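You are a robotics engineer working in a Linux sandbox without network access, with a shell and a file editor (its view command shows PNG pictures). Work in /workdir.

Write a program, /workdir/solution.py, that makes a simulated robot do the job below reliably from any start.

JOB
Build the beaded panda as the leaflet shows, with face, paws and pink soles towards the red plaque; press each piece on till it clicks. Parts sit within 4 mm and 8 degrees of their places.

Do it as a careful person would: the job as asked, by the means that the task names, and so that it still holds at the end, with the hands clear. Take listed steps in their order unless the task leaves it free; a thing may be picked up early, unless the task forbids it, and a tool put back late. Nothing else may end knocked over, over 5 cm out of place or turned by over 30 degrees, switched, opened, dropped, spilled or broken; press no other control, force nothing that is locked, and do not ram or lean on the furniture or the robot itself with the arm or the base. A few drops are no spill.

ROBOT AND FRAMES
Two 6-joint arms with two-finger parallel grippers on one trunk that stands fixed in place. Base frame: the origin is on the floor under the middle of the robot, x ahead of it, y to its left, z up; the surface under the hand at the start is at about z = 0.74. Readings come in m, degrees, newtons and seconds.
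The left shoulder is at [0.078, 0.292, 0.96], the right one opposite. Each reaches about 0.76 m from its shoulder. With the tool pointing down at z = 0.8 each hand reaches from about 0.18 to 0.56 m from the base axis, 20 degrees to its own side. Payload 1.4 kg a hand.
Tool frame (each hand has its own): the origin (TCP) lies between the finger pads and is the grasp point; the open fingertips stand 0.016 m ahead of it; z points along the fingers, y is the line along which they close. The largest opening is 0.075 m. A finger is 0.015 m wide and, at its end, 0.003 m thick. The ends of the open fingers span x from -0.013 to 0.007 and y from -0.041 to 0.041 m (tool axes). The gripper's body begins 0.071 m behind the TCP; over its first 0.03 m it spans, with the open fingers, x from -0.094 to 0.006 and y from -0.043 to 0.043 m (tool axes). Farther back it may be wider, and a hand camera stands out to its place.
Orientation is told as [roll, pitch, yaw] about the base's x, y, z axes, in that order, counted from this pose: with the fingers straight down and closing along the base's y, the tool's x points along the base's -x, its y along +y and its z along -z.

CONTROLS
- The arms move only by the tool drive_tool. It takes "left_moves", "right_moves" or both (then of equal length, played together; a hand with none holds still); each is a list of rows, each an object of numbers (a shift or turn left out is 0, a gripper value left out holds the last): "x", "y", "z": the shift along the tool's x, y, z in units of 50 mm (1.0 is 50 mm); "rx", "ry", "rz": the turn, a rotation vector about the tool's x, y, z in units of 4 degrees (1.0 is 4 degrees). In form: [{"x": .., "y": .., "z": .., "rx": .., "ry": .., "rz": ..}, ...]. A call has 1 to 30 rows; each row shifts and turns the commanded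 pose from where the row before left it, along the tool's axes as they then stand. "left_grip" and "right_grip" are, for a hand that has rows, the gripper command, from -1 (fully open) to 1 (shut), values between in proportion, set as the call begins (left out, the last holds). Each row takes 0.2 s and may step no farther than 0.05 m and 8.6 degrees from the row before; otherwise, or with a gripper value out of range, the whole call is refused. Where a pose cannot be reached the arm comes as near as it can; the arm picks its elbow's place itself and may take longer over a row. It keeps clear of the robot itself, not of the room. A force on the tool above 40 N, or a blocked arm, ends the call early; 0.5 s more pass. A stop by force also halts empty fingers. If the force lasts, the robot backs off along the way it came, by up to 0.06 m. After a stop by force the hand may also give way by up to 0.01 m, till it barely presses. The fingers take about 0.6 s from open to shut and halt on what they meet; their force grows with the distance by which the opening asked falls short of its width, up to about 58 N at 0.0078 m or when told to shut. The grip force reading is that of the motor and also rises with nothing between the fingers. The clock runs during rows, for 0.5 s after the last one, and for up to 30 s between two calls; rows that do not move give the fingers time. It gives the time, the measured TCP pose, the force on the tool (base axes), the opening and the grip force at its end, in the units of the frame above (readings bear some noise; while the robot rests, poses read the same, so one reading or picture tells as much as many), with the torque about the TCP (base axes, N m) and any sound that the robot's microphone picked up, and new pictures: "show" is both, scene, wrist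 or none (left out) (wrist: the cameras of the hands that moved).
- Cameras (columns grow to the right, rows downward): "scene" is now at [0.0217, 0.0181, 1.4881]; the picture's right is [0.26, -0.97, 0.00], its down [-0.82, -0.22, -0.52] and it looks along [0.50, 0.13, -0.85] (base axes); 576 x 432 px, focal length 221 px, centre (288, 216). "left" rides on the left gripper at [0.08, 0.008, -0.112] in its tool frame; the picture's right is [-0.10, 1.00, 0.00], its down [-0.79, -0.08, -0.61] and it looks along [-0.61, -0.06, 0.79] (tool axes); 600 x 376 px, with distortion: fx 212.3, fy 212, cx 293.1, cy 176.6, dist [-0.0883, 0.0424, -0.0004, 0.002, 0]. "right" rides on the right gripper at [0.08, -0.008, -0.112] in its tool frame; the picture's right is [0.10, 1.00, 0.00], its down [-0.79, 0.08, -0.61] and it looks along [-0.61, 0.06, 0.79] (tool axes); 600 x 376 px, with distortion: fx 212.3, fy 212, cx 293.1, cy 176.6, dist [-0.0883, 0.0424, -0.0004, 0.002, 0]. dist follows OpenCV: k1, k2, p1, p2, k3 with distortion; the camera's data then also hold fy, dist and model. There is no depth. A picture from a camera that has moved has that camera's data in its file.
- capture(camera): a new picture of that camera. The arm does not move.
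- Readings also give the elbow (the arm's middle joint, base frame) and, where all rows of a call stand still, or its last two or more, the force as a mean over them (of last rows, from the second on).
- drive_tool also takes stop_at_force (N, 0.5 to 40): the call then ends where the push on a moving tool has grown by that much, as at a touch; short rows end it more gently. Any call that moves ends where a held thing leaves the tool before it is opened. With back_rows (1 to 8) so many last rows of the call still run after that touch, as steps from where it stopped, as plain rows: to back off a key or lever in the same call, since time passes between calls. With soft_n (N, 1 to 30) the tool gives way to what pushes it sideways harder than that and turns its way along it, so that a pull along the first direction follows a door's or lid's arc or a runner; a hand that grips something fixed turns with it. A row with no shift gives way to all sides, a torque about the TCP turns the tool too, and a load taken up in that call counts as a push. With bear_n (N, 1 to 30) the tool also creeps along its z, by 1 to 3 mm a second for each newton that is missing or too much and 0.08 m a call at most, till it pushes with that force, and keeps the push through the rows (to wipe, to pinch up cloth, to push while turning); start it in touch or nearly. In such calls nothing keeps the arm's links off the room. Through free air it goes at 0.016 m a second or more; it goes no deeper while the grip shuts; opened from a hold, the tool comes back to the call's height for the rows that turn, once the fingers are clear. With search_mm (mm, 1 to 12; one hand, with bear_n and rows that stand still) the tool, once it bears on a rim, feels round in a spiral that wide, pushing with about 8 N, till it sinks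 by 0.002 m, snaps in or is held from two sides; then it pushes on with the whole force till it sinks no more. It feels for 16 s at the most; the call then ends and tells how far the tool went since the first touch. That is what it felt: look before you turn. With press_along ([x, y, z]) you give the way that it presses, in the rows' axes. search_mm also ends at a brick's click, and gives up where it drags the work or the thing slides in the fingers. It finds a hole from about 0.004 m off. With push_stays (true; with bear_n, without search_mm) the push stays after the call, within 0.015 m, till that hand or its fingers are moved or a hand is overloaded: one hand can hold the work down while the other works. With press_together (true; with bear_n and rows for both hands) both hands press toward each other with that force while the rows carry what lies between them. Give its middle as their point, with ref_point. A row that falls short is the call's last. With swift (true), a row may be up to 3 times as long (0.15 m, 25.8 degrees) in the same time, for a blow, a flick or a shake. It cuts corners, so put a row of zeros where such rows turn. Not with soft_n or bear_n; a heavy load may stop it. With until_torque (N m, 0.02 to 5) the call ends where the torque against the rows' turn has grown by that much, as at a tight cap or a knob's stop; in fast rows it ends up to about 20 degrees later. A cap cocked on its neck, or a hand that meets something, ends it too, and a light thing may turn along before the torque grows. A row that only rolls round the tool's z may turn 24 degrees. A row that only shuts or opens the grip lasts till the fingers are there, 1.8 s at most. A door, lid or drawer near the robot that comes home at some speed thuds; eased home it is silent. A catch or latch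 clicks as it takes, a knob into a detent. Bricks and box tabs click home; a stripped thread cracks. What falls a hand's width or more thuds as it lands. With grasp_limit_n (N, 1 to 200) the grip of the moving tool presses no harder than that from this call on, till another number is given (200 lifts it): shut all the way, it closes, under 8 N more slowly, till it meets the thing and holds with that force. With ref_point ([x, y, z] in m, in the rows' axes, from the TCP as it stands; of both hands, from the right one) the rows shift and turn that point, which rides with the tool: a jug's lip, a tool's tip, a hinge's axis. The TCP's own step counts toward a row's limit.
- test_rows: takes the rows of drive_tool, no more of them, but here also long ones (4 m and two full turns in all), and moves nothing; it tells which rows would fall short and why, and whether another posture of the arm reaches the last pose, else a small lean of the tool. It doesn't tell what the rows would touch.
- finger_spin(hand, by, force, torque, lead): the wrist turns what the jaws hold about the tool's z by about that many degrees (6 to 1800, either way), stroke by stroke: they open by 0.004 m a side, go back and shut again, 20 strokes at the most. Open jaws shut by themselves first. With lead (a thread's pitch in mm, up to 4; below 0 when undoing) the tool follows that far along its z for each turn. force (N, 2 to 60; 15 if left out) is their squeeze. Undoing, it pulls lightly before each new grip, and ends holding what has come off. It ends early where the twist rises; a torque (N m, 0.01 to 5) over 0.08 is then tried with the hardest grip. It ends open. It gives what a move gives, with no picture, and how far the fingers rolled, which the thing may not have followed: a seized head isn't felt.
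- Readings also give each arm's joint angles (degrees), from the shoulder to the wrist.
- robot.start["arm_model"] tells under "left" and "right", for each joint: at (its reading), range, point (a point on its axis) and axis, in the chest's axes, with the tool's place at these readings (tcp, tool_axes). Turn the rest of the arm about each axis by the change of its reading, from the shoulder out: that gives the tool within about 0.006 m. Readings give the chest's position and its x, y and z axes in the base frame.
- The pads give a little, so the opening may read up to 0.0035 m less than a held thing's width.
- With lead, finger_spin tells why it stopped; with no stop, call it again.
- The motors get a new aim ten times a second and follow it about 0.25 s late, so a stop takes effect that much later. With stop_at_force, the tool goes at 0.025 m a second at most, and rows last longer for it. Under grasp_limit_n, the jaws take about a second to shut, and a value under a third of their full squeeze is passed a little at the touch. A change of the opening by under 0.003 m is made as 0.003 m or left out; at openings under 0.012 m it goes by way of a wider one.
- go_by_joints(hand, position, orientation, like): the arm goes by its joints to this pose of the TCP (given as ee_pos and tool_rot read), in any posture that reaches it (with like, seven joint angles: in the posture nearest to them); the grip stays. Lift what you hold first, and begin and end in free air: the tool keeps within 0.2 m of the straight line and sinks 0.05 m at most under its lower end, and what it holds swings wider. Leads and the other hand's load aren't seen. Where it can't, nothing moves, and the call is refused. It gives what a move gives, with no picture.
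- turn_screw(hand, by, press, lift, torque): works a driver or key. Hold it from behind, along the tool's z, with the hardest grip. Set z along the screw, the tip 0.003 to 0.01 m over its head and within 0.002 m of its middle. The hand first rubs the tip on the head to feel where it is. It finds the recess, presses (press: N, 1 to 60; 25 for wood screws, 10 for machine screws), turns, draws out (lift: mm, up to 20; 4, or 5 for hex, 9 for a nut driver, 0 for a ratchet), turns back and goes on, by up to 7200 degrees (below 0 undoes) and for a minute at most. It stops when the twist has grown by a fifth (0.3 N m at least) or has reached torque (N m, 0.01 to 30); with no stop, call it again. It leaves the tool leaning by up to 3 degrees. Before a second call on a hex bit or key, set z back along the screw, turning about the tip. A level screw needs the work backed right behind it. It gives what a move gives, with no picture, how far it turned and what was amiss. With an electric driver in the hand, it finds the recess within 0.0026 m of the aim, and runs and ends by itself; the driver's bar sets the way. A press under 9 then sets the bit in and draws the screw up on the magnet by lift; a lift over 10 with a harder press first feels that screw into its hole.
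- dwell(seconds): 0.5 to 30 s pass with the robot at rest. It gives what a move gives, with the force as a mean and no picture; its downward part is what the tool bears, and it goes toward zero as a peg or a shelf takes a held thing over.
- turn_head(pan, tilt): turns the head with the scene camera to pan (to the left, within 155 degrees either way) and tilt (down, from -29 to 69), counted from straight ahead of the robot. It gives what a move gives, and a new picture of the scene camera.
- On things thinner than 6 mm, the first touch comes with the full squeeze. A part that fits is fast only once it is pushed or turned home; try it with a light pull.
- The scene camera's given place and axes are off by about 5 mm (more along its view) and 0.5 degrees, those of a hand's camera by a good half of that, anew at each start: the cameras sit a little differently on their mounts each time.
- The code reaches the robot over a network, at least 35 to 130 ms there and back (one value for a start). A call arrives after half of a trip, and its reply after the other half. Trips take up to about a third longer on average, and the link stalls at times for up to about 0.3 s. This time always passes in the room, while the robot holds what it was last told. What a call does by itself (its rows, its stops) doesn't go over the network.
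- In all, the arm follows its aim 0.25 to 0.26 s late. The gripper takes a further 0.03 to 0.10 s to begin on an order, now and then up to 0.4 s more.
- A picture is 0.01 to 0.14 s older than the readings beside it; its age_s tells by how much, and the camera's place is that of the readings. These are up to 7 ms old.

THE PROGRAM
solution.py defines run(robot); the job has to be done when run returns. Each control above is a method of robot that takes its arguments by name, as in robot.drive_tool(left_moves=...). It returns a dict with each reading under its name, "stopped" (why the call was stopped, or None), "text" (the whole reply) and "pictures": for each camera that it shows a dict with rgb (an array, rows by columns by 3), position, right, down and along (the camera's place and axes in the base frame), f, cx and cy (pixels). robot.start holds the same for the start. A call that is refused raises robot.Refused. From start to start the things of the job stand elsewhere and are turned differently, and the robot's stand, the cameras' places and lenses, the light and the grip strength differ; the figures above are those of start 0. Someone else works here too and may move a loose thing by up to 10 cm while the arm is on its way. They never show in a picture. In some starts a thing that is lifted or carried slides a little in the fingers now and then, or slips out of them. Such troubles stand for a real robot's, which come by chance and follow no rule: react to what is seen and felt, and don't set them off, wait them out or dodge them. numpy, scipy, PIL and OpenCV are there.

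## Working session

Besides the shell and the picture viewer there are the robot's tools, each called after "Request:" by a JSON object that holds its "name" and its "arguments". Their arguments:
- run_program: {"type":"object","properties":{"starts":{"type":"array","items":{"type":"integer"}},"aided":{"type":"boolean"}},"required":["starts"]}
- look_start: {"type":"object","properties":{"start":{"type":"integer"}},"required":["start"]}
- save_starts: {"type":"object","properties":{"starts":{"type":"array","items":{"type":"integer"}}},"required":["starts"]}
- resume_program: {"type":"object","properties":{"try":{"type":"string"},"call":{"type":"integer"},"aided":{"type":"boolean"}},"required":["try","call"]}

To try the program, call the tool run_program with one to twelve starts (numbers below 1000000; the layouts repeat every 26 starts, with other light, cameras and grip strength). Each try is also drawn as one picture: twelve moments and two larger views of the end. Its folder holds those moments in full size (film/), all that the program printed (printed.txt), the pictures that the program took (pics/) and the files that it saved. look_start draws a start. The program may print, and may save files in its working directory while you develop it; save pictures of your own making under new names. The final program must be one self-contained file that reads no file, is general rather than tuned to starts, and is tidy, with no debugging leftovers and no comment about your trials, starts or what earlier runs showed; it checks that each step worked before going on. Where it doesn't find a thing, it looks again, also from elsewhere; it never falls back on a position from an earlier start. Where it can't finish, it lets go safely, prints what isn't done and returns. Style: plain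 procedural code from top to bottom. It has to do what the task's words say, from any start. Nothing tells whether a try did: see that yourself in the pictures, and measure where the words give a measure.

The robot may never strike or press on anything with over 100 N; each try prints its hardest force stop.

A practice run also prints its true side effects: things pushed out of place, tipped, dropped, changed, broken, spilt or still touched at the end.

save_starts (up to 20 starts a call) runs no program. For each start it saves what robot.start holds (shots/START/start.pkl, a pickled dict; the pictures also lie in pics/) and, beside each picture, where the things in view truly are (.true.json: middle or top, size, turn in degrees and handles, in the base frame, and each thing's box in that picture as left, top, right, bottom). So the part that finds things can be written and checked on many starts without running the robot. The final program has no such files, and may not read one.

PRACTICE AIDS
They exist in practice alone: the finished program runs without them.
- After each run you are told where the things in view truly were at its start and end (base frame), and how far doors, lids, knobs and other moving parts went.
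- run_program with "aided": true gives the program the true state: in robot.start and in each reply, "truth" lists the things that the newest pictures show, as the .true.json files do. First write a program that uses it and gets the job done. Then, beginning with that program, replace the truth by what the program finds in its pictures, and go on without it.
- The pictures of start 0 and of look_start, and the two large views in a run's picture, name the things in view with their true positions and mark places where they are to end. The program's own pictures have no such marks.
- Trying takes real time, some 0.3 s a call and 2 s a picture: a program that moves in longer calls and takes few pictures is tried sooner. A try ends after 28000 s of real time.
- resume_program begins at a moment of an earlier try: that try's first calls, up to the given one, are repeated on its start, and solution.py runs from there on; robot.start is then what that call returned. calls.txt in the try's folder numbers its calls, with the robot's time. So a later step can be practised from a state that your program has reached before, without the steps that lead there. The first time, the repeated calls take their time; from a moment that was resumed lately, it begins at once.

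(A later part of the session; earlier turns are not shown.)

```bash
cd /workdir; ls; wc -l src/*.py dev/*.py; cat src/10_geometry.py src/20_shapes.py
```

```text
dev
pics
runs
shots
solution.py
src
start0
  107 src/10_geometry.py
  108 src/20_shapes.py
  296 src/30_vision.py
  122 src/40_estimate.py
  217 src/50_motion.py
  163 src/60_scene.py
  132 src/70_locate.py
  153 src/75_plan.py
  184 src/80_handle.py
  107 src/90_main.py
   66 dev/aid.py
   29 dev/data.py
   19 dev/draw.py
   94 dev/lib0.py
    6 dev/load.py
   14 dev/mont.py
   53 dev/pl0.py
   18 dev/vis0.py
   15 dev/world.py
 1903 total
from itertools import islice

import cv2
import numpy as np
from scipy import ndimage
from scipy.spatial import ConvexHull
from scipy.spatial.transform import Rotation

MM = 0.001
DEG = np.pi / 180
TABLE = 0.74
X, Y, Z = np.eye(3)
RANDOM = np.random.default_rng(0)


# ---------------------------------------------------------------- frames

def frame(shift=(0, 0, 0), turn=(0, 0, 0)):
    """4 x 4 frames from shifts and rotation vectors."""
    shift, turn = np.broadcast_arrays(np.asarray(shift, float), np.asarray(turn, float))
    T = np.zeros(shift.shape[:-1] + (4, 4))
    T[..., :3, :3] = Rotation.from_rotvec(turn.reshape(-1, 3).copy()).as_matrix().reshape(shift.shape + (3,))
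    T[..., :3, 3] = shift
    T[..., 3, 3] = 1
    return T


def nudge(step):
    return frame(step[:3], step[3:])


def between(A, B):
    """The shift and turn, in A's axes, that lead from frame A to frame B."""
    T = np.linalg.inv(A) @ B
    return np.r_[T[:3, 3], Rotation.from_matrix(T[:3, :3]).as_rotvec()]


def carry(T, points):
    return points @ np.swapaxes(T[..., :3, :3], -1, -2) + (T[..., None, :3, 3] if T.ndim > 2 else T[:3, 3])


def adjoint(T):
    R = T[:3, :3]
    return np.block([[R, np.cross(T[:3, 3], R.T).T], [np.zeros((3, 3)), R]])


def standing(x, y, yaw=0.0):
    """The frame of a thing that stands upright on the table."""
    x, y, yaw = np.broadcast_arrays(x, y, yaw)
    return frame(np.stack([x, y, np.full(x.shape, TABLE)], -1), yaw[..., None] * Z)


def yaw_of(T):
    return np.arctan2(T[..., 1, 0], T[..., 0, 0])


def upright(T):
    return standing(T[0, 3], T[1, 3], yaw_of(T))


def wrap(angle):
    return (angle + np.pi) % (2 * np.pi) - np.pi


def combos(*ranges):
    return np.stack(np.meshgrid(*ranges, indexing="ij"), -1).reshape(-1, len(ranges))


def unit(v):
    return v / np.maximum(np.linalg.norm(v, axis=-1, keepdims=True), 1e-12)


# ---------------------------------------------------------------- the arms

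HANDS = ("left", "right")
SHOULDER = {"left": np.array([0.06, 0.3, 0.96]), "right": np.array([0.06, -0.3, 0.96])}
LINKS = [((0, 0, 0), Z), ((0.02, 0, 0), Y), ((0, 0, 0.264), Y), ((0.245, 0, 0.06), Y), ((0, 0, -0.074), X), ((0, 0, 0), Z)]
FLANGE = frame((-0.044, 0, -0.1663), np.pi * Y)
LOWEST = np.array([-140, -88, -66, -178, -88, -118]) * DEG
HIGHEST = np.array([140, 118, 85, -2, 88, 118]) * DEG
STIFFNESS = np.array([80, 80, 80, 10, 10, 10.0])


def forward(hand, joints):
    """The tool's frames at these joint angles, and each joint's screw axis."""
    T, screws = frame(SHOULDER[hand]), []
    for (offset, axis), angle in zip(LINKS, np.moveaxis(joints, -1, 0)):
        T = T @ frame(offset, np.multiply.outer(angle, axis))
        way = T[..., :3, :3] @ axis
        screws.append(np.concatenate([np.cross(T[..., :3, 3], way), way], -1))
    return T @ FLANGE, np.stack(screws, -1)


def backward(hand, T):
    """Joint angles for tool frames; not a number where they are out of reach."""
    W = T @ np.linalg.inv(FLANGE)
    x, y, z = np.moveaxis(W[..., :3, 3] - SHOULDER[hand], -1, 0)
    swing = np.arctan2(y, x)
    A = frame(turn=-swing[..., None] * Z) @ W
    pitch = np.arctan2(A[..., 0, 2], A[..., 2, 2])
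    out, up = np.hypot(x, y) - 0.02 + 0.074 * np.sin(pitch), z + 0.074 * np.cos(pitch)
    upper, fore, span = 0.264, np.hypot(0.245, 0.06), np.hypot(out, up)
    with np.errstate(invalid="ignore"):
        lift = np.arctan2(out, up) - np.arccos((upper ** 2 + span ** 2 - fore ** 2) / (2 * upper * span))
        elbow = np.arcsin((upper ** 2 + fore ** 2 - span ** 2) / (2 * upper * fore)) + np.arctan2(0.06, 0.245)
    return np.stack([swing, lift, elbow, pitch - lift - elbow, np.arcsin(np.clip(-A[..., 1, 2], -1, 1)),
                     np.arctan2(A[..., 1, 0], A[..., 1, 1])], -1)


# ---------------------------------------------------------------- shapes
# A shape is a list of convex pieces, each (corner points, colour). Sizes are written in mm.
# A part's frame lies in the mouth of its hole, z up, with its front towards -y.

def ball(centre, radii, colour, floor=0, ceiling=1000, turn=(0, 0, 0), count=260):
    k = np.arange(count) + 0.5
    z = 1 - 2 * k / count
    rim = np.sqrt(1 - z * z)
    points = carry(frame(centre, np.array(turn) * DEG), np.c_[rim * np.cos(2.4 * k), rim * np.sin(2.4 * k), z] * radii)
    points[:, 2] = points[:, 2].clip(floor, ceiling)
    return points * MM, colour


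def drum(x, y, radius, bottom, top, colour):
    angle, z = combos(np.arange(24) * 15 * DEG, [bottom, top]).T
    return np.c_[x + radius * np.cos(angle), y + radius * np.sin(angle), z] * MM, colour


def block(length, width, height, colour, edge=2):
    corners = combos([edge - length / 2, length / 2 - edge], [edge - width / 2, width / 2 - edge], [edge, height - edge])
    return np.vstack([ball(corner, edge, colour, count=60)[0] for corner in corners]), colour


def moved(T, shape):
    return [(carry(T, points), colour) for points, colour in shape]


def patch(centre, radii, azimuth, elevation, size):
    """Points of a round patch on an ellipsoid, and their normals; the angles are counted from the front."""
    ways = unit(ball((0, 0, 0), 1, "", -1, count=1500)[0])
    ways = ways[ways @ carry(frame(turn=azimuth * DEG * Z) @ frame(turn=-elevation * DEG * X), -Y) > np.cos(size * DEG)]
    return (centre + ways * radii) * MM, unit(ways / radii)


def seat(x, radius, bottom, top, colour):
    return [drum(x, 0, radius, bottom, top, colour), drum(x, 0, 2.3, top, top + 8, colour)]


PLINTH = [block(140, 120, 22, "wood"), drum(50, -13, 9.5, 22, 34, "brass")]
HOLDER = [block(50, 50, 30, "wood", 1)]
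LEAF = [ball((0, -19, 4.5), (4.7, 10.3, 2.6), "green", turn=(-8, 0, 0), count=120)]
SHAPES = {
    "plinth": PLINTH,
    "body": [ball((0, 0, 24.5), (27.4, 27.4, 27.5), "white", 0, 50)] + seat(0, 12, 48, 50, "white"),
    "foot": [ball((0, 0, 9.4), (11.3, 14.2, 12.4), "soled")],
    "tail": [ball((0, 0, 9), (9.55, 9.55, 9.2), "white")],
    "yoke": [ball((0, 0, 7.5), (24.9, 20.6, 11.3), "black", 0, 19)] + seat(0, 11, 17, 19, "black")
            + [ball((side * 19.1, -20.5, 9.3), (8.7, 17.3, 10.8), "black", turn=(-8, 0, 0)) for side in (1, -1)],
    "head": [ball((0, 0, 20.7), (26.9, 23.7, 21.8), "white"), ball((0, -22.5, 14.5), (6, 4.5, 4), "white", count=60)]
            + seat(17, 7.6, 26, 42, "white") + seat(-17, 7.6, 26, 42, "white"),
    "ear": [ball((0, 0, 7.1), (10.7, 10.7, 10.6), "black")],
    "stalk": [drum(0, 0, 5.3, 0, 116, "green"), drum(0, 0, 2.3, 116, 124, "green")],
    "sprig": [ball((0, 0, 11.4), (8.1, 8.1, 14.7), "green")]
             + [piece for angle in (-30, 90, 210) for piece in moved(frame(turn=angle * DEG * Z), LEAF)],
}
# Patches of another colour tell where a part's front is.
SPOTS = {"foot": ("pink", [patch((0, 0, 9.4), (10.8, 13.7, 11.9), -2, 14, 44)]), "ear": ("pink", []),
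         "head": ("dark", [patch((0, 0, 20.7), (26.4, 23.2, 21.3), side * 27.5, 17, 15) for side in (1, -1)]), "body": ("dark", [])}
PLAIN = ("pink", [])


def finger(side, opening, sections):
    """A finger as convex pieces between cross-sections (z, back, front, thickness), in the tool's frame."""
    rings = [np.array([(x, side * (opening / MM / 2 + y), z) for x in (back, front) for y in (0, thick)]) * MM
             for z, back, front, thick in sections]
    return [(np.vstack(pair), "black") for pair in zip(rings, rings[1:])]


FINGER_LOOK = [(14.2, -5.1, 7.2, 2.3), (-12.7, -25.5, 7.6, 6.9), (-45, -44.7, 9.4, 18.1)]
FINGER_ROOT = [(-41, -44, 10, 19), (-70, -70, 10, 24)]
PALM = [(combos([-90, 11], [-50, 50], [-56, -170]) * MM, "black")]


def fingers(opening, sections=FINGER_LOOK):
    return finger(1, opening, sections) + finger(-1, opening, sections)


def gripper(opening):
    return fingers(opening) + fingers(opening, FINGER_ROOT) + PALM


def cloud(shape, spacing):
    """Points about this far apart all over a shape's surface."""
    found = [np.zeros((0, 3))]
    for piece, _ in shape:
        hull = ConvexHull(piece)
        faces = piece[hull.simplices]
        area = np.linalg.norm(np.cross(faces[:, 1] - faces[:, 0], faces[:, 2] - faces[:, 0]), axis=1)
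        chosen = faces[RANDOM.choice(len(faces), int(4 * hull.area / spacing ** 2), p=area / area.sum())]
        found += [piece, np.einsum("nk,nka->na", RANDOM.dirichlet([0.5] * 3, len(chosen)), chosen)]
    points = np.vstack(found)
    return points[np.unique(np.round(points / spacing).astype(int) @ [1, 1000, 1000000], return_index=True)[1]]


FINGER_SOLID = [(16, -6, 7.5, 2.5), (-12, -26, 8, 7), (-50, -60, 9, 21), (-71, -90, 9, 23)]
FINGER_POINTS = np.vstack([cloud(finger(1, 0, FINGER_SOLID[:2]), 4 * MM), cloud(finger(1, 0, FINGER_SOLID[1:]), 12 * MM)])
HAND_POINTS = cloud([(combos([-94, 8], [-46, 46], [-71, -101]) * MM, "black"),
                     drum(-44, 0, 36, -140, -101, "black"),
                     ball((-44, 0, -180), (58, 58, 62), "black", -1000, count=30),
                     (combos([0, 70], [-14, 14], [-115, -140]) * MM, "black"),
                     (combos([62, 108], [-26, 26], [-98, -142]) * MM, "black")], 16 * MM)


def hand_points(opening):
    one = FINGER_POINTS + opening / 2 * Y
    return np.vstack([one, one * [1, -1, 1], HAND_POINTS])
```

```bash
cd /workdir; cat src/30_vision.py src/40_estimate.py
```

```text
# ---------------------------------------------------------------- pictures

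def camera_of(picture):
    axes = Rotation.from_matrix(np.array([picture["right"], picture["down"], picture["along"]]).T)
    return frame(picture["position"], axes.as_rotvec())


def pixels(picture, points):
    """Where points, given in the camera's axes, lie in the picture."""
    depth = np.maximum(points[..., 2], 1e-4)
    x, y = points[..., 0] / depth, points[..., 1] / depth
    k1, k2, p1, p2, k3 = picture.get("dist", np.zeros(5))
    r = x * x + y * y
    scale = 1 + r * (k1 + r * (k2 + r * k3))
    return np.stack([picture["cx"] + picture["f"] * (x * scale + 2 * p1 * x * y + p2 * (r + 2 * x * x)),
                     picture["cy"] + picture.get("fy", picture["f"]) * (y * scale + p1 * (r + 2 * y * y) + 2 * p2 * x * y)], -1)


def pixel_motion(picture, T, points):
    """How the pixels of points that ride on a frame change with its shift and turn."""
    return np.stack([pixels(picture, carry(T @ nudge(step), points)) - pixels(picture, carry(T, points)) for step in np.eye(6) * 1e-6], -1) * 1e6


def in_frame(picture, uv, border):
    return np.all((uv > border) & (uv < np.array(picture["rgb"].shape[1::-1]) - 1 - border), -1)


def colours_at(picture, uv):
    uv = uv.clip(-1e4, 1e4).astype(np.float32)
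    return cv2.remap(picture["rgb"], uv[..., 0], uv[..., 1], cv2.INTER_CUBIC, borderMode=cv2.BORDER_REPLICATE).astype(float)


def tints(rgb):
    """Red against green, green against blue, and brightness, as logarithms."""
    r, g, b = np.moveaxis(np.log(rgb + 8.0), -1, 0)
    return r - g, g - b, g


def table_tint(rgb):
    rgb = rgb.reshape(-1, 3)
    red, yellow, light = tints(rgb)
    table = (red > -0.05) & (red < 0.4) & (yellow > 0.4) & (yellow < 0.95) & (light > 4)
    plain = table & (rgb[:, 0] < 245)
    if plain.sum() < 50:
        return (0.19, np.median(yellow[table]), np.median(light[table])) if table.any() else (0.19, 0.62, 5.0)
    slant = np.percentile((red - 0.2 * yellow)[plain], 25)
    plain &= np.abs(red - 0.2 * yellow - slant) < 0.04
    table &= plain | (rgb[:, 0] >= 245)
    middle = np.median(yellow[table])
    return np.median((red - 0.2 * yellow)[plain]) + 0.2 * middle, middle, np.median(light[table])


def against_table(picture, rgb):
    """Tints relative to the table: its hue at any saturation has no red, and a neutral grey no yellow."""
    red, yellow, light = tints(rgb.clip(0))
    table_red, table_yellow, table_light = picture["table"]
    return red - table_red - 0.2 * (yellow - table_yellow), 1 + (yellow - table_yellow) / 0.56, light - table_light


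def ramp(value, low, high):
    return np.clip((value - low) / (high - low), 0, 1)


def likeness(picture, rgb, colour):
    """From 0 to 1: how much these pixels look like that material."""
    if colour == "soled":
        return np.maximum(likeness(picture, rgb, "black"), likeness(picture, rgb, "pink"))
    red, yellow, light = against_table(picture, rgb)
    if colour == "black":
        return ramp(light + 0.8 * yellow.clip(0, 1), -0.35, -0.85) * ramp(red, -0.25, -0.15)
    if colour == "white":
        return ramp(yellow, 0.6, 0.3) * ramp(light, -1.1, -0.7) * ramp(red, 0.16, 0.08)
    if colour == "green":
        return ramp(red, -0.08, -0.3) * ramp(yellow, 0.3, 0.6)
    if colour == "pink":
        return ramp(red, 0.12, 0.3) * ramp(yellow, 0.4, 0.2)
    if colour == "wood":
        return ramp(red, 0.015, 0.085) * ramp(yellow, 0.1, 0.3) * ramp(light, -1.6, -1.2)
    if colour == "brass":
        return ramp(yellow, 0.95, 1.45) * ramp(red, -0.2, -0.1)
    return ramp(np.abs(red), 0.075, 0.035) * ramp(yellow, 0.4, 0.6) * ramp(light, -1.3, -0.9)


def silhouette(points):
    """The rim points of a convex piece given in the camera's axes, in order, and the rim's outward normals."""
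    ahead = np.flatnonzero(points[:, 2] > 8 * MM)
    if len(ahead) < 3:
        return None
    flat = points[ahead, :2] / points[ahead, 2:]
    order = cv2.convexHull(flat.astype(np.float32), returnPoints=False)[:, 0]
    side = np.roll(flat[order], -1, 0) - flat[order]
    return points[ahead[order]], flat[order], unit(np.c_[side[:, 1], -side[:, 0]]), np.linalg.norm(side, axis=1)


def gap_to(shape, points):
    """How far, as an angle, the lines of sight to these points pass from a shape; all in the camera's axes."""
    flat = points[:, :2] / np.maximum(points[:, 2:], 1e-4)
    gap = np.full(len(points), np.inf)
    for piece, _ in shape:
        rim = silhouette(piece)
        if rim:
            gap = np.minimum(gap, (flat @ rim[2].T - np.sum(rim[1] * rim[2], 1)).max(1))
    return gap


def outline(picture, shape, others):
    """Points along the free outline of a shape in the camera's axes, with their outward ways and colours."""
    found = [(np.zeros((0, 3)), np.zeros((0, 3)), np.zeros(0, str))]
    for index, (piece, colour) in enumerate(shape):
        rim = silhouette(piece)
        if not rim:
            continue
        corners, _, normals, lengths = rim
        ends = np.cumsum(lengths)
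        along = np.arange(0.5 * 3, ends[-1] * picture["f"], 3 if colour != "wood" else 6)[:600] / picture["f"]
        k = np.searchsorted(ends, along)
        share = ((ends[k] - along) / lengths[k])[:, None]
        points = corners[k] * share + np.roll(corners, -1, 0)[k] * (1 - share)
        rest = shape[:index] + shape[index + 1:]
        free = gap_to([p for p in rest if p[1] != "wood"], points) * picture["f"] > (4 if colour == "wood" else 0.3)
        free &= gap_to([p for p in others if p[1] != "wood" or colour == "wood"], points) * picture["f"] > 4
        free &= in_frame(picture, pixels(picture, points), 6) & (np.hypot(*points.T[:2]) < 1.5 * points[:, 2])
        found.append((points[free], np.c_[normals[k], np.zeros(len(k))][free], np.full(free.sum(), colour)))
    return [np.concatenate(column) for column in zip(*found)]


def find_edges(picture, points, outward, colours, reach):
    """Searches across an outline for the edges of its materials. Gives the pixels, the normals and which are clear."""
    uv = pixels(picture, points)
    tangent = unit(pixels(picture, points + np.cross(outward, Z) * 1e-5) - uv)
    normal = tangent[:, ::-1] * [1, -1]
    normal *= np.sign(np.sum((pixels(picture, points + outward * 1e-5) - uv) * normal, 1))[:, None]
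    steps = np.arange(-2 * round(reach) - 10, 2 * round(reach) + 11) / 2
    rgb = np.mean([colours_at(picture, (uv + k * tangent)[:, None] + normal[:, None] * steps[:, None]) for k in (-1.2, 0, 1.2)], 0)
    like = np.zeros(rgb.shape[:2])
    for colour in set(colours):
        like[colours == colour] = likeness(picture, rgb[colours == colour], colour)
    stair = np.r_[np.ones(8), 0, -np.ones(8)] / 8
    drop = ndimage.correlate1d(like, stair, axis=1)
    if reach <= 7:
        # In the hand's shadow a material loses its look; close to the outline any marked change of tint will do.
        red, yellow, light = (ndimage.correlate1d(tint, stair, axis=1) for tint in against_table(picture, rgb))
        change = np.linalg.norm([2 * red, np.minimum(yellow, 0), 0.4 * np.minimum(light, 0)], axis=0)
        drop = np.maximum(drop, np.tanh(1.5 * change) * (colours != "wood")[:, None])
    row = np.arange(len(uv))[:, None]
    at = 10 + np.argmax((drop - 0.15 * np.abs(steps) / (reach + 2))[:, 10:-10], 1)[:, None]
    contrast = rgb[row, at + np.arange(3, 7)].mean(1) - rgb[row, at - np.arange(3, 7)].mean(1)
    slope = ndimage.gaussian_filter1d(np.einsum("nsc,nc->ns", rgb, contrast), 1.6, axis=1, order=1)
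    peak = at - 3 + np.argmax(slope[row, at + np.arange(-3, 4)], 1)[:, None]
    before, top, after = slope[row, peak + np.arange(-1, 2)].T
    offset = steps[peak[:, 0]] + 0.5 * np.clip(0.5 * (before - after) / np.minimum(before - 2 * top + after, -1e-9), -1, 1)
    return uv + normal * offset[:, None], normal, drop[row, at][:, 0] > 0.4


def colour_map(picture, colour):
    """The likeness of every pixel; "dark" stands for small patches that are darker than what is round them."""
    if colour not in picture["maps"]:
        rgb = picture["rgb"].astype(np.float32)
        if colour == "dark":
            light = cv2.GaussianBlur(tints(rgb)[2], (0, 0), 1.3)
            like = ramp(cv2.morphologyEx(light, cv2.MORPH_BLACKHAT, disc(12)), 0.5, 1.0)
        else:
            like = likeness(picture, rgb, colour)
        picture["maps"][colour] = np.where(picture["hidden"], 0.3, like).astype(np.float32)
    return picture["maps"][colour]


def disc(radius):
    return (np.hypot(*np.mgrid[-radius:radius + 1, -radius:radius + 1]) < radius + 0.5).astype(np.uint8)


def stencil(size, outlines):
    """A mask that is filled within the convex hull of each set of pixels."""
    mask = np.zeros(size, np.uint8)
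    for uv in outlines:
        if len(uv) > 2:
            cv2.fillConvexPoly(mask, cv2.convexHull((uv.clip(-3000, 3000) * 8).astype(np.int32)), 1, cv2.LINE_4, 3)
    return mask


def covered(picture, shape):
    """The pixels that a shape, given in the camera's axes, covers."""
    height, width = picture["rgb"].shape[:2]
    lens = np.array([[picture["f"], 0, picture["cx"]], [0, picture.get("fy", picture["f"]), picture["cy"]], [0, 0, 1]])
    uv = combos(np.arange(0, height, 2) + 0.5, np.arange(0, width, 2) + 0.5)[:, None, ::-1]
    rays = cv2.undistortPoints(uv.copy(), lens, np.array(picture.get("dist", np.zeros(5))))[:, 0]
    gap = gap_to(shape, np.c_[rays, np.ones(len(rays))]).reshape(-1, (width + 1) // 2)
    return cv2.resize(gap.clip(-1, 1), (width, height)) * picture["f"] < 1.5


def facing(T, points, normals):
    """A patch's points in the camera's axes, and how squarely each faces the camera."""
    seen = carry(T, points)
    return seen, -np.sum(unit(seen) * (normals @ T[:3, :3].T), 1)


def spot_misses(picture, spots, T, others, reach):
    """For each patch in plain view: its middle in the part's frame, and by how many pixels it is seen off that."""
    found = []
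    for points, normals in spots[1]:
        seen, square = facing(T, points, normals)
        uv = pixels(picture, seen[square > 0])
        if square.mean() < 0.25 or np.mean(gap_to(others, seen) < 0) > 0.05 or not in_frame(picture, uv, 5).all():
            continue
        expected = stencil(picture["hidden"].shape, [uv])
        weight = colour_map(picture, spots[0]) * cv2.dilate(expected, disc(int(min(reach, 4))))
        if 0.35 < weight.sum() / expected.sum() < 1.6:
            miss = np.subtract(ndimage.center_of_mass(weight), ndimage.center_of_mass(expected))[::-1]
            found.append((np.average(points, 0, square.clip(0)), miss))
    return found


def match_view(picture, shape, spots, pose, places):
    """From 0 to 1: how well a picture shows a shape with this frame, if it is shifted by each of these places."""
    M = np.linalg.inv(picture["camera"]) @ pose
    centre = carry(pose, np.vstack([piece for piece, _ in shape]).mean(0))
    ahead = carry(np.linalg.inv(picture["camera"]), centre + np.vstack([np.zeros(3), places]))
    if ahead[0, 2] < 0.4 * np.linalg.norm(ahead[0]):
        return np.zeros(len(places))
    shifts = pixels(picture, ahead[1:]) - pixels(picture, ahead[0])
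    outlines = [(pixels(picture, piece), colour) for piece, colour in moved(M, shape)]
    every = np.vstack([uv for uv, _ in outlines]).clip(-100, np.add(picture["hidden"].shape[::-1], 100))
    corner = np.floor(every.min(0)) - 14
    size = (np.ceil(every.max(0)) + 15 - corner).astype(int)[::-1]
    kernels, whole, colours = [], np.zeros(size, np.uint8), list(dict.fromkeys(colour for _, colour in shape))
    for colour in colours[::-1]:
        mask = stencil(size, [uv - corner for uv, kind in outlines if kind == colour])
        band = disc(int(np.clip(0.15 * np.sqrt(mask.sum()), 3, 12)))
        inner, rim, ring = mask > whole, (mask > cv2.erode(mask, band)) > whole, (cv2.dilate(mask, band) > mask) > whole
        share = np.sqrt(inner.sum())
        kernels.append([colour, share * (0.5 * inner / (inner.sum() + 1) + 0.5 * rim / (rim.sum() + 1) - ring / (ring.sum() + 1)), share])
        whole |= mask
    total, score = sum(share for _, _, share in kernels) + 1e-9, 0.0
    if spots is not PLAIN:
        marks = stencil(size, [pixels(picture, seen[square > 0.1]) - corner for seen, square in (facing(M, *spot) for spot in spots[1])])
        weight = (1.0 if spots[0] == "pink" else 2.0) / (whole.sum() + 1)
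        kernels.append([spots[0], total * weight * (2.0 * marks - (marks | cv2.erode(whole, disc(2)))), 0])
        score = -weight * marks.sum()
    slack = int(min(np.abs(shifts).max(), 120)) + 4
    scores = 0
    for colour, kernel, _ in kernels:
        window = cv2.warpAffine(colour_map(picture, colour), np.c_[np.eye(2), slack - corner], tuple(size[::-1] + 2 * slack), borderValue=0.3)
        scores += cv2.matchTemplate(window, kernel.astype(np.float32), cv2.TM_CCORR) / total
    return score + ndimage.map_coordinates(cv2.dilate(scores, disc(picture["slack"])), (shifts + slack).T[::-1], order=1)


def match(pictures, shape, spots, pose, reach, turns):
    """The upright frame, within this reach and at one of these turns from a guess, that best fits the pictures."""
    steps = np.linspace(-reach, reach, 41)
    places = combos(steps, steps, [0])
    scores = np.array([np.mean([match_view(picture, shape, spots, pose @ frame(turn=turn * Z), places) for picture in pictures], 0)
                       for turn in turns])
    best = np.argmax(scores.max(1))
    return scores.max(), frame(places[scores[best] > scores.max() - 0.01].mean(0)) @ pose @ frame(turn=turns[best] * Z)


def fit_view(picture, shape, guess, spread, others=(), spots=PLAIN):
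    """Fits a shape's frame in the camera's axes to its outline, from a guess with this covariance.

    Gives the frame, what the picture tells about a further step from it (rows @ step = values),
    the number of outline points in view and the share of them that lie on an edge.
    """
    T, trust, reach = guess, np.linalg.inv(spread), None
    view = {"frame": guess, "rows": np.zeros((6, 6)), "values": np.zeros(6), "points": 0, "match": 0.0}
    for last in [False] * 5 + [True]:
        points, outward, colours = outline(picture, moved(T, shape), others)
        if len(points) < 8:
            return view
        local = carry(np.linalg.inv(T), points)
        motion = pixel_motion(picture, T, local)
        if reach is None:
            reach = np.clip(2.5 * np.sqrt(np.einsum("nai,ij,naj->n", motion, spread, motion).mean()), 3, 40)
        edges, normal, clear = find_edges(picture, points, outward, colours, reach)
        rows = np.c_[np.einsum("na,nai->ni", normal, motion), np.ones(len(points))]
        misses = np.sum((edges - pixels(picture, points)) * normal, 1)
        # Edges in the shadow along the table are the least exact; neighbouring points err alike.
        base = clear * np.where((colours == "wood") & (local[:, 2] < 4 * MM), 0.04, 1) * np.where(colours == "wood", 0.5, 0.35)
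        for middle, miss in spot_misses(picture, spots, T, others, reach):
            rows = np.r_[rows, np.c_[pixel_motion(picture, T, middle), [0, 0]]]
            misses, base = np.r_[misses, miss], np.r_[base, 3, 3]
        prior = np.zeros((7, 7))
        prior[:6, :6], prior[6, 6] = trust, 1 / 0.4 ** 2
        step = np.zeros(7)
        for width in (reach / 2, reach / 4, reach / 5, reach / 5):
            weight = base / (1 + ((misses - rows @ step) / max(width, 1.0)) ** 2) ** 2
            known, pull = rows.T @ (rows * weight[:, None]), rows.T @ (misses * weight)
            step = np.linalg.solve(known + prior, pull - prior @ np.r_[between(guess, T), 0])
        if not last:
            T, reach = T @ nudge(step[:6]), max(reach / 2, 3)
    bloat = known[:6, 6] / (known[6, 6] + prior[6, 6])
    strength, ways = np.linalg.eigh(known[:6, :6] - np.outer(bloat, known[6, :6]))
    root = np.sqrt(np.maximum(strength, 1e-6))
    return {"frame": T, "rows": root[:, None] * ways.T, "values": ways.T @ (pull[:6] - bloat * pull[6]) / root,
            "points": len(points), "match": np.mean(clear & (np.abs(misses - rows @ step)[:len(points)] < 2))}


# ---------------------------------------------------------------- calibration and tracking
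# An arm's errors are 15 numbers: six joint offsets, a shift of its base, and the shift and turn of its camera.
# A track joins the views that one hand took of one thing, and estimates the thing's frame and these errors.

ARMS = {}
PLAY = np.array([0.1, 0.05, 0.05, 0.1, 0.1, 0.1]) * DEG


def spread_of(shift, rise, lean, yaw):
    return np.diag(np.square([shift * MM, shift * MM, rise * MM, lean * DEG, lean * DEG, yaw * DEG]))


def first_errors(hand):
    """What is known of an arm's errors beforehand: its base is set so that the tool is about right over the table."""
    T, screws = forward(hand, backward(hand, frame((0.35, 0.7 * SHOULDER[hand][1], 0.85), np.pi * Y)))
    mix = np.eye(15)
    mix[6:9, :6] = -(adjoint(frame(-T[:3, 3])) @ screws)[:3]
    size = np.r_[np.array([0.7, 0.7, 0.7, 4, 1, 1]) * DEG, np.array([8, 8, 5, 2, 2, 2.5]) * MM, [0.3 * DEG] * 3]
    return {"errors": np.zeros(15), "spread": mix @ np.diag(size ** 2) @ mix.T}


def sag(joints):
    """How far the shoulder and the wrist give under the arm's weight."""
    shoulder, wrist = 0.65 * (np.sin(joints[..., 1]) - 0.7), -0.7 * np.sin(joints[..., 1:4].sum(-1))
    return np.stack([shoulder, wrist], -1) @ np.eye(6)[[1, 3]] * DEG


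def true_tool(hand, joints):
    errors = ARMS[hand]["errors"]
    return frame(errors[6:9]) @ forward(hand, joints + errors[:6] + sag(joints))[0]


def joints_for(hand, T):
    """The joint readings at which the tool truly has these frames."""
    errors = ARMS[hand]["errors"]
    joints = backward(hand, frame(-errors[6:9]) @ T) - errors[:6]
    return joints - sag(joints - sag(joints))


def mount(hand):
    return ARMS[hand]["mount"] @ nudge(ARMS[hand]["errors"][9:])


def new_track(hand, shape, pose, spread, spots=PLAIN):
    arm = ARMS[hand]
    prior = np.zeros((21, 21))
    prior[:15, :15], prior[15:, 15:] = arm["spread"], spread
    return {"hand": hand, "shape": shape, "spots": spots, "views": [], "first": (arm["errors"], pose, np.linalg.inv(prior)),
            "errors": arm["errors"], "pose": pose, "spread": prior}


def expect(track, joints):
    """The tracked thing's frame in the camera's axes, how it changes with the unknowns, and its scatter."""
    errors = track["errors"]
    T, screws = forward(track["hand"], joints + errors[:6] + sag(joints))
    base = frame(errors[6:9])
    camera = base @ T @ ARMS[track["hand"]]["mount"] @ nudge(errors[9:])
    moves = np.c_[adjoint(base) @ screws, np.eye(6)[:, :3], adjoint(camera)]
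    change = np.c_[-adjoint(np.linalg.inv(track["pose"])) @ moves, np.eye(6)]
    scatter = (change[:, :6] * PLAY ** 2) @ change[:, :6].T + spread_of(0.15, 0.15, 0.03, 0.03)
    return np.linalg.inv(camera) @ track["pose"], change, scatter


def solve(track):
    """Fits the thing's frame and the arm's errors to all views; a view that disagrees with the rest counts less."""
    first_errors_, first_pose, trust = track["first"]
    for turn in range(5):
        known = trust.copy()
        pull = -trust @ np.r_[track["errors"] - first_errors_, between(first_pose, track["pose"])]
        for view in track["views"]:
            T, change, scatter = expect(track, view["joints"])
            whiten = np.linalg.inv(np.linalg.cholesky(np.eye(6) + view["rows"] @ scatter @ view["rows"].T))
            rows = whiten @ view["rows"] @ change
            misses = whiten @ (view["values"] - view["rows"] @ between(view["frame"], T))
            view["strain"] = misses @ misses
            weight = 1 / (1 + view["strain"] / 25) if turn > 1 else 1
            known += weight * rows.T @ rows
            pull += weight * rows.T @ misses
        step = np.linalg.solve(known, pull)
        track["errors"], track["pose"] = track["errors"] + step[:15], track["pose"] @ nudge(step[15:])
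    track["spread"] = np.linalg.inv(known)


def observe(track, picture, found=None):
    """Fits the tracked thing in a picture, from where the track expects it or from a frame where it was found."""
    T, change, scatter = expect(track, picture["joints"])
    spread = 2 * (change @ track["spread"] @ change.T + scatter)
    if found is not None:
        T, spread = np.linalg.inv(picture["camera"]) @ found, spread_of(2, 2, 0, 5) + np.diag(np.diag(spread) * [0, 0, 1, 1, 1, 0])
    hiding = moved(np.linalg.inv(mount(track["hand"])), gripper(picture["opening"]) + picture["load"])
    return dict(fit_view(picture, track["shape"], T, spread, hiding, track["spots"]), joints=picture["joints"])


def anchored(track, view):
    """The thing's frame for moves near the pose of this view, which cancels what the arm's model misses there."""
    T, _, scatter = expect(track, view["joints"])
    rows, misses = view["rows"], view["values"] - view["rows"] @ between(view["frame"], T)
    step = scatter @ rows.T @ np.linalg.solve(rows @ scatter @ rows.T + np.eye(6), misses)
    return true_tool(track["hand"], view["joints"]) @ mount(track["hand"]) @ T @ nudge(step)


def learn(track):
    ARMS[track["hand"]].update(errors=track["errors"], spread=track["spread"][:15, :15])


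def learn_mount(hand, pictures):
    """Finds from the fingers in these pictures how the camera sits on the hand."""
    arm = ARMS[hand]
    nominal, turn = np.linalg.inv(arm["mount"]), adjoint(arm["mount"])
    found = []
    for picture in pictures:
        roots = moved(nominal, fingers(picture["opening"], FINGER_ROOT) + PALM)
        view = fit_view(picture, fingers(picture["opening"]), nominal, turn @ arm["spread"][9:, 9:] @ turn.T, roots)
        if view["match"] > 0.6:
            found.append(between(arm["mount"], np.linalg.inv(view["frame"])))
    if found:
        at_tips = np.linalg.inv(turn)
        arm["errors"] = np.r_[arm["errors"][:9], np.median(found, 0)]
        arm["spread"][9:, 9:] = at_tips @ spread_of(0.4, 0.5, 0.3, 0.3) @ at_tips.T
    return bool(found)
```

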